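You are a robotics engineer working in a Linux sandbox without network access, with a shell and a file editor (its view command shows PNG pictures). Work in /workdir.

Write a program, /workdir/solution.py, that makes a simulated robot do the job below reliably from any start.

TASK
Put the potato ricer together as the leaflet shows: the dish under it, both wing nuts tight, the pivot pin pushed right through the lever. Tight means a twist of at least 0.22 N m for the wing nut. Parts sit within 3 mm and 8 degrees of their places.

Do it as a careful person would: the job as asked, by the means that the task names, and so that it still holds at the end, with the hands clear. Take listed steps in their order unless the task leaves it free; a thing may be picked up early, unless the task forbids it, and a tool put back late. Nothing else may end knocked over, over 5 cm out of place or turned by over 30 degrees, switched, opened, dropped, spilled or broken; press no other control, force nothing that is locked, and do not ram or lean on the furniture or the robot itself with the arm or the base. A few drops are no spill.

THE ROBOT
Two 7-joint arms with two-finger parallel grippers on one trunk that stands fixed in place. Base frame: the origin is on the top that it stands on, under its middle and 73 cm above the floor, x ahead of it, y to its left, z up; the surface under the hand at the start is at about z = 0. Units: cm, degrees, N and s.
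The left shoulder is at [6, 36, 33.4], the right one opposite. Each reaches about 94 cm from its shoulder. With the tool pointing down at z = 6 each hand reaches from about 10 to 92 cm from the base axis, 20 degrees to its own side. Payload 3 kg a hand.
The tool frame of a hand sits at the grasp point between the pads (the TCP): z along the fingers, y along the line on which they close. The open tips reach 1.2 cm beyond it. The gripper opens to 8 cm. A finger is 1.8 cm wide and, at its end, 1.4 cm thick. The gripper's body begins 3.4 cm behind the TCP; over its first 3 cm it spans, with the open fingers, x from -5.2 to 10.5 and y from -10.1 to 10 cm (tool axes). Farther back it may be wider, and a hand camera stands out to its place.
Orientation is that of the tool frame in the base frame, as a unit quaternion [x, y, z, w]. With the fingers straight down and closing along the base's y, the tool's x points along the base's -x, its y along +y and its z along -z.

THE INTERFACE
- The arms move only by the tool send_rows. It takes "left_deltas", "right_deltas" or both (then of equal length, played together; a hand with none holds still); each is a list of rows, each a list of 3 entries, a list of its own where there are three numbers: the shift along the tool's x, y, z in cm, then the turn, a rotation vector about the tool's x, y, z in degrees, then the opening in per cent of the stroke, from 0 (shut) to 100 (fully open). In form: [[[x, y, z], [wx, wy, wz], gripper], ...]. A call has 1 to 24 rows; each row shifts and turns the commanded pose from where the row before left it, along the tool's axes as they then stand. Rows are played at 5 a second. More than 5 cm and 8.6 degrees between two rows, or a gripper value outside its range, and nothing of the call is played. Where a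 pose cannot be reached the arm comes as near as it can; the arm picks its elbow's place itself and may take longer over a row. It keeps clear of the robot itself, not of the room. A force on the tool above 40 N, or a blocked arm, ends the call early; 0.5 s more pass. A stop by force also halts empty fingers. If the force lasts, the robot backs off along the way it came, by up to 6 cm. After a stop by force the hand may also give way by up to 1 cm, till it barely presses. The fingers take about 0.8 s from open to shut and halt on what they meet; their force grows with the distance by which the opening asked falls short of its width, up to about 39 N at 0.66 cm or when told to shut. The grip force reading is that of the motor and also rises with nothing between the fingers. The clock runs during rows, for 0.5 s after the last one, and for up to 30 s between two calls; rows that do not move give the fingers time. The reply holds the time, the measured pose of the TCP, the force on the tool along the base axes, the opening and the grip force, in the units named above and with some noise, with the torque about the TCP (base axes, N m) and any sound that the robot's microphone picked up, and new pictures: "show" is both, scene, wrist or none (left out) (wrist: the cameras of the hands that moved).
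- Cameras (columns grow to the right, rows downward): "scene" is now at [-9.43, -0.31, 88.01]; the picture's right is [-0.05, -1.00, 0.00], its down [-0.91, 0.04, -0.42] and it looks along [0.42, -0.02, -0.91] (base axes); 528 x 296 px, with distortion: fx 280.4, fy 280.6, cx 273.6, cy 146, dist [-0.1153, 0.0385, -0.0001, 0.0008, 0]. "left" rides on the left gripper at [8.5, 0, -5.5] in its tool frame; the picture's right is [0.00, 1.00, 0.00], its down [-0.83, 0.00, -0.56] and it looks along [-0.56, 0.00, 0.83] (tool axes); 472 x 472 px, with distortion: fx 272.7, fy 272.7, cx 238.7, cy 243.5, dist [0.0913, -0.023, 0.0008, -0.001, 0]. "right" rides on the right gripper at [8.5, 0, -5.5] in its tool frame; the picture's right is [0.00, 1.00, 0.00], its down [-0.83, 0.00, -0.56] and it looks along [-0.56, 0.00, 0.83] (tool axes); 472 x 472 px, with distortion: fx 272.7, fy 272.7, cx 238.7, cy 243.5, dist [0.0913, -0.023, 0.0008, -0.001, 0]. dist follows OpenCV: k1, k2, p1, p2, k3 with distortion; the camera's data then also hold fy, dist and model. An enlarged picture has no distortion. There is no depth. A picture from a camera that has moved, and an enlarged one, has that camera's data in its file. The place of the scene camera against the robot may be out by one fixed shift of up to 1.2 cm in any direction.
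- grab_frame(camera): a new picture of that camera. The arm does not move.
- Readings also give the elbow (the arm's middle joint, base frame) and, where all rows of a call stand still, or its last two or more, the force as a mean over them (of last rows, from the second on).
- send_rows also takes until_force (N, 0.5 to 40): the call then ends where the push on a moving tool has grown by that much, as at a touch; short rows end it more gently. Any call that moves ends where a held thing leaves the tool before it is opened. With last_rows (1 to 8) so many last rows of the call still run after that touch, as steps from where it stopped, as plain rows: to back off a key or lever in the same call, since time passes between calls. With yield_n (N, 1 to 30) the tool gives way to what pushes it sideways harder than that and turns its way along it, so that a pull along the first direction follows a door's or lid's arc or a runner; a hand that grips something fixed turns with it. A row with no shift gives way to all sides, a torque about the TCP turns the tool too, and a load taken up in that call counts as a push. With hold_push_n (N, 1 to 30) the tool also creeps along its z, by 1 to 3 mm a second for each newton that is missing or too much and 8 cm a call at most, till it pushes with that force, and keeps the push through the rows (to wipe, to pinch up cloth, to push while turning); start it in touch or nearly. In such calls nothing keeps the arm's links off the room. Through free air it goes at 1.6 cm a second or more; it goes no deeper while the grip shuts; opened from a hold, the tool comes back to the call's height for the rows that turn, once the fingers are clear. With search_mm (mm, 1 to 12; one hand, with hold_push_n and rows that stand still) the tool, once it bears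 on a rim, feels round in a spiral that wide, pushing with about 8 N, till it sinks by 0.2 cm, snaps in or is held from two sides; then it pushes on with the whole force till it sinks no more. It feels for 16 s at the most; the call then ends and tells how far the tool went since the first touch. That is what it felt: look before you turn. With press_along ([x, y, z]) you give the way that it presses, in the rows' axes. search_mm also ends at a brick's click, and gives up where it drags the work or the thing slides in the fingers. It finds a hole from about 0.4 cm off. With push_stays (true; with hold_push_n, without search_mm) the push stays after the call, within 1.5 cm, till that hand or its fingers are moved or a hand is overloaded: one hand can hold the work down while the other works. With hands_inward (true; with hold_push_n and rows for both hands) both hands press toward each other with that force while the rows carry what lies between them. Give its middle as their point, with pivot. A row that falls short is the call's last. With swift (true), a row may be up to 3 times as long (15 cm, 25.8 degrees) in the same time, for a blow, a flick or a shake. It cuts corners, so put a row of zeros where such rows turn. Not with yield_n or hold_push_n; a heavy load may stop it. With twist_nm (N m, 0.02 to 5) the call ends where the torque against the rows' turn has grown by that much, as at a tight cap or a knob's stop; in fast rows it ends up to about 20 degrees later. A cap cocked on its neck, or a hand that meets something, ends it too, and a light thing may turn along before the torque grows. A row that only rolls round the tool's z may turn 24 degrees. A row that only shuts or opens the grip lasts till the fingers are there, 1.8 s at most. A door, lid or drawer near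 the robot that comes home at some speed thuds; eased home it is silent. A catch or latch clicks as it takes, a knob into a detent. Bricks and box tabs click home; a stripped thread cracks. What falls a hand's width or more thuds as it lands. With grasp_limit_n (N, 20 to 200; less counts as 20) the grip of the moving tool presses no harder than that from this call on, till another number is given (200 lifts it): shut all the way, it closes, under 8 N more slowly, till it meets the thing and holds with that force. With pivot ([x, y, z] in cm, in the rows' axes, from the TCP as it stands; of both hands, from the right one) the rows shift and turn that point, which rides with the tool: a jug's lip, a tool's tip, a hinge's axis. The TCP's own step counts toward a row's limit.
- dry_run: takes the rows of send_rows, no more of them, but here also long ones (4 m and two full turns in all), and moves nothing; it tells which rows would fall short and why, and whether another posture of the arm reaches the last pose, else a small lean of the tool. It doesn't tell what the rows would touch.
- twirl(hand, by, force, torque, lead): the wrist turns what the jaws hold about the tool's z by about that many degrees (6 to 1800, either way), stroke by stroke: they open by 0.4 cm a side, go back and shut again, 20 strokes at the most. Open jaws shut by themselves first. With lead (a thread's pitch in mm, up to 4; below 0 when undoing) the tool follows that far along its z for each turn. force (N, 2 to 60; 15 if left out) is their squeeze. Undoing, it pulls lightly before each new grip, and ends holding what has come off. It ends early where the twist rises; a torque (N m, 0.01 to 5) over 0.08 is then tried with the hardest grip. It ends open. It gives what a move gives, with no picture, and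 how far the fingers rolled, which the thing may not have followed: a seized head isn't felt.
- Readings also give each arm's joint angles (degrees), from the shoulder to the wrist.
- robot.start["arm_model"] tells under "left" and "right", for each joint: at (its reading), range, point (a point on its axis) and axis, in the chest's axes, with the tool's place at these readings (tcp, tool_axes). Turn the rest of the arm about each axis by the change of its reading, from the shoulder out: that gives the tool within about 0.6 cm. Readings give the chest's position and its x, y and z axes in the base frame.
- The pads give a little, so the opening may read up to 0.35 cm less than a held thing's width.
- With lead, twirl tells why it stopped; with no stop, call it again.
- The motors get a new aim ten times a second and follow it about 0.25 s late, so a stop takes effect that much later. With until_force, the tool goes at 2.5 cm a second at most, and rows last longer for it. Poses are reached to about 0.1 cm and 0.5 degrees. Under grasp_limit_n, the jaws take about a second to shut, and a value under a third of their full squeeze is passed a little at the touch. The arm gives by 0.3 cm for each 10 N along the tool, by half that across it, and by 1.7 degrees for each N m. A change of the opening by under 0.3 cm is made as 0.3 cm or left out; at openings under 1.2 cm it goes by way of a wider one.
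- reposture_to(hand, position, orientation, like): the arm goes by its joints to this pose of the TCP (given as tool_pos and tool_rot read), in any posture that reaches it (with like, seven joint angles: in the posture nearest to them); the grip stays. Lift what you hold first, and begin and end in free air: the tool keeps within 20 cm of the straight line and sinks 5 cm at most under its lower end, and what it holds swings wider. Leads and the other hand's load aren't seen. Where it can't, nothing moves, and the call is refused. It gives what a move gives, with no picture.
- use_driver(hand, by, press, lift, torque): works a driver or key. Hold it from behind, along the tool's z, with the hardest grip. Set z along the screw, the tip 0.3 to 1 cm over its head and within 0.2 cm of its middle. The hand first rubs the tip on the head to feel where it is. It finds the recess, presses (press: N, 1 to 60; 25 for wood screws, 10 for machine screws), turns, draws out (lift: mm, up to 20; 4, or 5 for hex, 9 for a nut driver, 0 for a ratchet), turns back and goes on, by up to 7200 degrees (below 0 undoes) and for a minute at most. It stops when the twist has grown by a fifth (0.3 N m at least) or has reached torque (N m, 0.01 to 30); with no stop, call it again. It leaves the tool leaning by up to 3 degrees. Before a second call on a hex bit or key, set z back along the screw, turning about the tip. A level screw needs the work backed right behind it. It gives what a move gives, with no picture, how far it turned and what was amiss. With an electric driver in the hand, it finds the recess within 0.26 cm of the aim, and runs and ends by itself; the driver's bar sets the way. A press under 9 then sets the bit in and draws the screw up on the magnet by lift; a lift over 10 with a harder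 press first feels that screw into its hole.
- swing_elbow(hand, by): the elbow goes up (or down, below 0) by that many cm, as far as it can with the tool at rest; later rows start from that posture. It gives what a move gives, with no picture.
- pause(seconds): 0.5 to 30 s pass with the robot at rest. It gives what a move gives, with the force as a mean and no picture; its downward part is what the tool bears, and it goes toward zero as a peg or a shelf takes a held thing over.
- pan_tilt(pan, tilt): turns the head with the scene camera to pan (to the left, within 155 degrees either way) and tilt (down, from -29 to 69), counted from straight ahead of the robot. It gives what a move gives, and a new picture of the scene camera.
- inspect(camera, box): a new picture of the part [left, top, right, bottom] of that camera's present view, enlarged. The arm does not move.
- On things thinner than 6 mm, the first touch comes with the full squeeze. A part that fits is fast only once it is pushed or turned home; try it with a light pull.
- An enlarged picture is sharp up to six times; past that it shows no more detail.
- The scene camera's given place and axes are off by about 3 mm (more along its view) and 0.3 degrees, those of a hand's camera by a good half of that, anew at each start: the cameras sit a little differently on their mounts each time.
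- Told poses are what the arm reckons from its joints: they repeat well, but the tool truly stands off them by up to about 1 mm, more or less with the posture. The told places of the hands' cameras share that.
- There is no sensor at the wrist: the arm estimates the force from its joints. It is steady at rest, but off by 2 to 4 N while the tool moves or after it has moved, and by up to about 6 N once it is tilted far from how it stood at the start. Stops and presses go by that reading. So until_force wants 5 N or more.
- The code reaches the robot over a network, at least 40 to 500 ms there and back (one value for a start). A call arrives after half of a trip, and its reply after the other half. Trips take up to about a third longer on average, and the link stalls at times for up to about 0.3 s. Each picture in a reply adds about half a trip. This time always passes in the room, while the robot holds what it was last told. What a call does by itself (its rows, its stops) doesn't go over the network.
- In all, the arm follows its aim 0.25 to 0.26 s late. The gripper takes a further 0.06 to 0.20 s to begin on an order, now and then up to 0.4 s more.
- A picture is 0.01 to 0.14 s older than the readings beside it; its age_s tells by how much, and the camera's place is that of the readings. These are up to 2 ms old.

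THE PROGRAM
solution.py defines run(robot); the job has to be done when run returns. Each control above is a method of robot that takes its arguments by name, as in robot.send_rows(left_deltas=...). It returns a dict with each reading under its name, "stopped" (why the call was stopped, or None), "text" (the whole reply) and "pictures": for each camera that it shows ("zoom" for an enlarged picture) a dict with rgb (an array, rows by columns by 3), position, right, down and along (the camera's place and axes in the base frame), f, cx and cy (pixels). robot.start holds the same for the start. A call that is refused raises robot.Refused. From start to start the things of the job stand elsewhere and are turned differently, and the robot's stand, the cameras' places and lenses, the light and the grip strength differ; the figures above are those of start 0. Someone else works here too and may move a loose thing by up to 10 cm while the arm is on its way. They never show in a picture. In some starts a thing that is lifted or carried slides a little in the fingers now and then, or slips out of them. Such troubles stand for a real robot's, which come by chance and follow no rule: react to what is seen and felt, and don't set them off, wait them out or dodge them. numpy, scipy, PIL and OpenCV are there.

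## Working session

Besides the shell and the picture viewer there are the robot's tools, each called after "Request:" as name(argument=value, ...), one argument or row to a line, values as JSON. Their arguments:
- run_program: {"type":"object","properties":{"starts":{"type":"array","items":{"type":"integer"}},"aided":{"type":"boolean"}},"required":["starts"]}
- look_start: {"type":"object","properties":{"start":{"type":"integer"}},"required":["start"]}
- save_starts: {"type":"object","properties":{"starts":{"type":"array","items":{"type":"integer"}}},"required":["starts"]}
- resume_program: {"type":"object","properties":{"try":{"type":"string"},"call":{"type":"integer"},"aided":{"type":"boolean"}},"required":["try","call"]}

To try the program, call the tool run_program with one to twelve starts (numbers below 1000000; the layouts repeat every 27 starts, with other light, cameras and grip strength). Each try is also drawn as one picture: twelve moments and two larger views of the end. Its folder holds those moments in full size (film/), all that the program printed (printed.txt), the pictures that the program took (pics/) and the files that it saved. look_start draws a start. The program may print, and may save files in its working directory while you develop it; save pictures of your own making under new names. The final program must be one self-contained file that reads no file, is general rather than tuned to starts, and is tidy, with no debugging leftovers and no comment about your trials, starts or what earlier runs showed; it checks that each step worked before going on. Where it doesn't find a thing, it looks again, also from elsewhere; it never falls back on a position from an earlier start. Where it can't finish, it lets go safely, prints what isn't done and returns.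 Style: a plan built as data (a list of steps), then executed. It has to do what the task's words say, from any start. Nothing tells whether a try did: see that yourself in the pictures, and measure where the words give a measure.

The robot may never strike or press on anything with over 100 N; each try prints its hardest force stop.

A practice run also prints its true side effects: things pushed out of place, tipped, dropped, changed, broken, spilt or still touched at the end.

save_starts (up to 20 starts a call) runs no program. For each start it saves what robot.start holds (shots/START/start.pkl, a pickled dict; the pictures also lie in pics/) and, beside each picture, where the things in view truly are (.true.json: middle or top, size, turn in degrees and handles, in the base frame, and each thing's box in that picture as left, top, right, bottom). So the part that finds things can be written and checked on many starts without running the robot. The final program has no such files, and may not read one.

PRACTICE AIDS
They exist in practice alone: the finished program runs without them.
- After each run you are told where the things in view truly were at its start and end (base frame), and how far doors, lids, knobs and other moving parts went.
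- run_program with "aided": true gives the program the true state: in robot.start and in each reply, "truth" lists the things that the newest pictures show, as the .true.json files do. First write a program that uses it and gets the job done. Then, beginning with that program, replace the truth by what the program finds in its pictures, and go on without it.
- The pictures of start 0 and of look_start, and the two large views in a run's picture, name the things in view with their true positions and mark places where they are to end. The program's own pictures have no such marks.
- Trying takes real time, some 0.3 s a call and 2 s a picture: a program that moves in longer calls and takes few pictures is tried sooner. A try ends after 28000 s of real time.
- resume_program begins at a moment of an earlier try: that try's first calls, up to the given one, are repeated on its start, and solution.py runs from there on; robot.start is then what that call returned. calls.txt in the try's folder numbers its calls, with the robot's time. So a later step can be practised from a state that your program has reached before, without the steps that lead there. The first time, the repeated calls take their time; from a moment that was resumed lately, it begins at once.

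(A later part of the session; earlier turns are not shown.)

```bash
cd /workdir; cmp solution.py tmp/solution_063.py && echo same; sed -n 1,30p solution.py; grep -n "#" solution.py | grep -iE "start [0-9]|trial|run [0-9]|earlier|todo|debug"; grep -nE "open\(|import " solution.py; python3 - <<'EOF'
import cv2,numpy as np
ims=[cv2.imread(f'/workdir/runs/063_start{n}/film.png')[600:1000] for n in (1031,1032,1033,1034)]
cv2.imwrite('/workdir/tmp/a.png',np.vstack([np.hstack([i[:,:640] for i in ims[k:k+2]]) for k in (0,2)]))
import glob,re
out=[]
for n in (1031,1032,1033,1034):
    fs=sorted(glob.glob(f'/workdir/runs/063_start{n}/pics/*.png'),key=lambda f:int(re.findall(r'pics/(\d+)_',f)[0]))
    out.append(cv2.resize(cv2.imread(fs[-1]),(320,320)))
cv2.imwrite('/workdir/tmp/a.png',np.vstack([cv2.imread('/workdir/tmp/a.png'),np.hstack(out)]))
EOF
```

```text
same
"""Assemble the potato ricer. Lengths are in cm, angles in degrees, poses are 4 x 4 matrices."""
import contextlib
import copy
import functools
import itertools
from collections import namedtuple

import cv2
import numpy as np
from scipy.spatial import cKDTree
from scipy.spatial.transform import Rotation

X, Y, Z = np.eye(3)
NOWHERE = np.zeros((0, 3))


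class Trouble(Exception):
    """A step did not go as planned."""


class Slip(Trouble):
    """A part has left the fingers."""


class NoRoom(Trouble):
    """No way was found that keeps the wanted distance from everything."""


class Refusal(Trouble):
    """The robot has refused a call."""
2:import contextlib
3:import copy
4:import functools
5:import itertools
6:from collections import namedtuple
8:import cv2
9:import numpy as np
10:from scipy.spatial import cKDTree
11:from scipy.spatial.transform import Rotation
```

View /workdir/tmp/a.png

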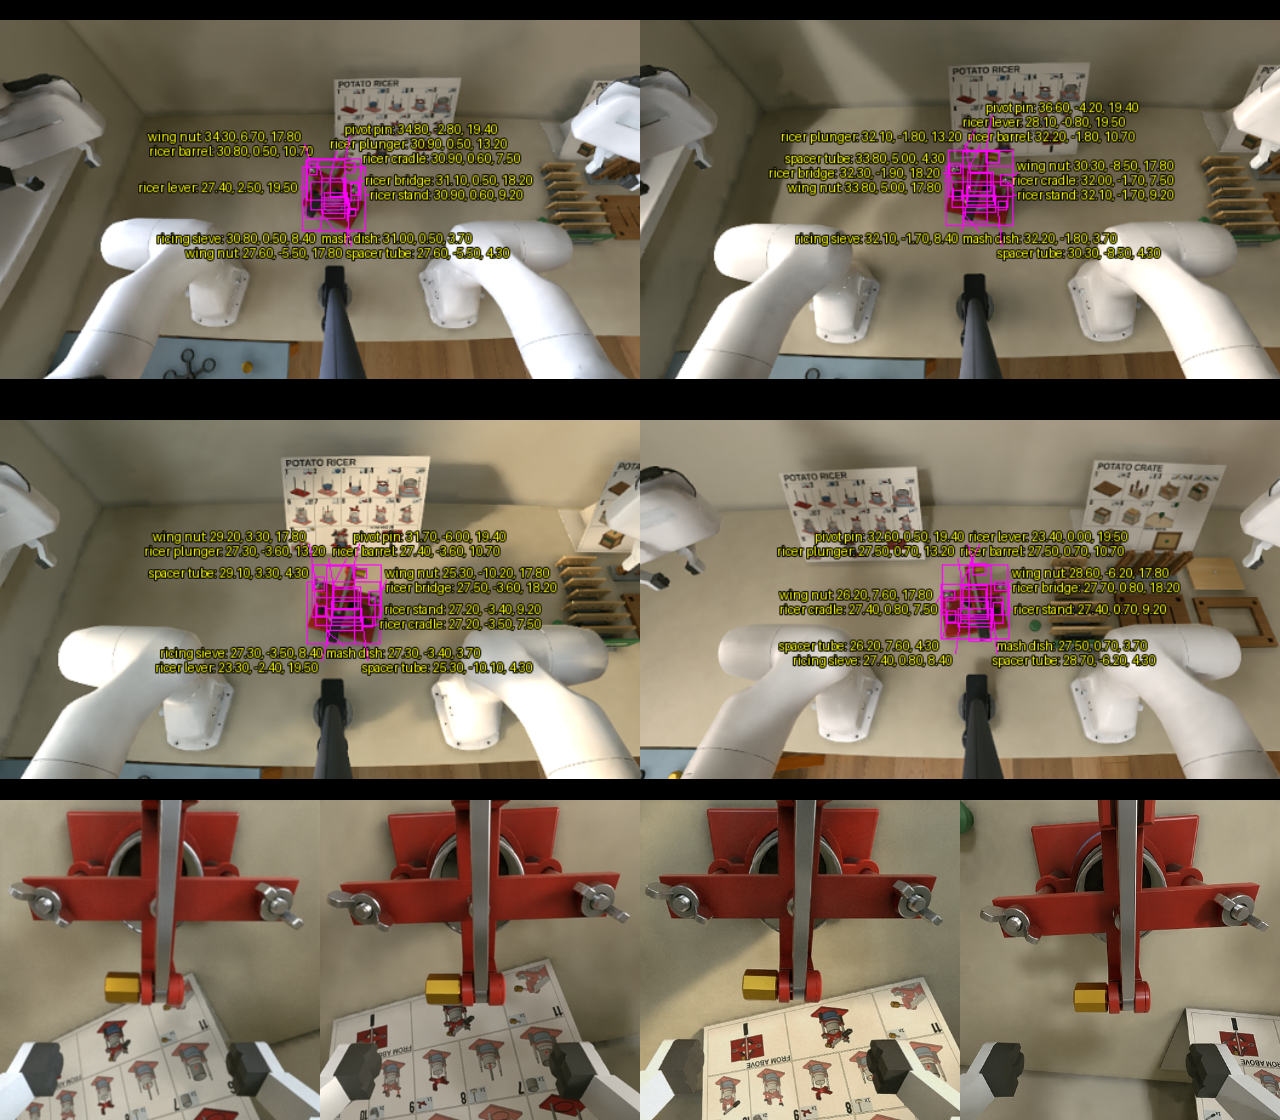

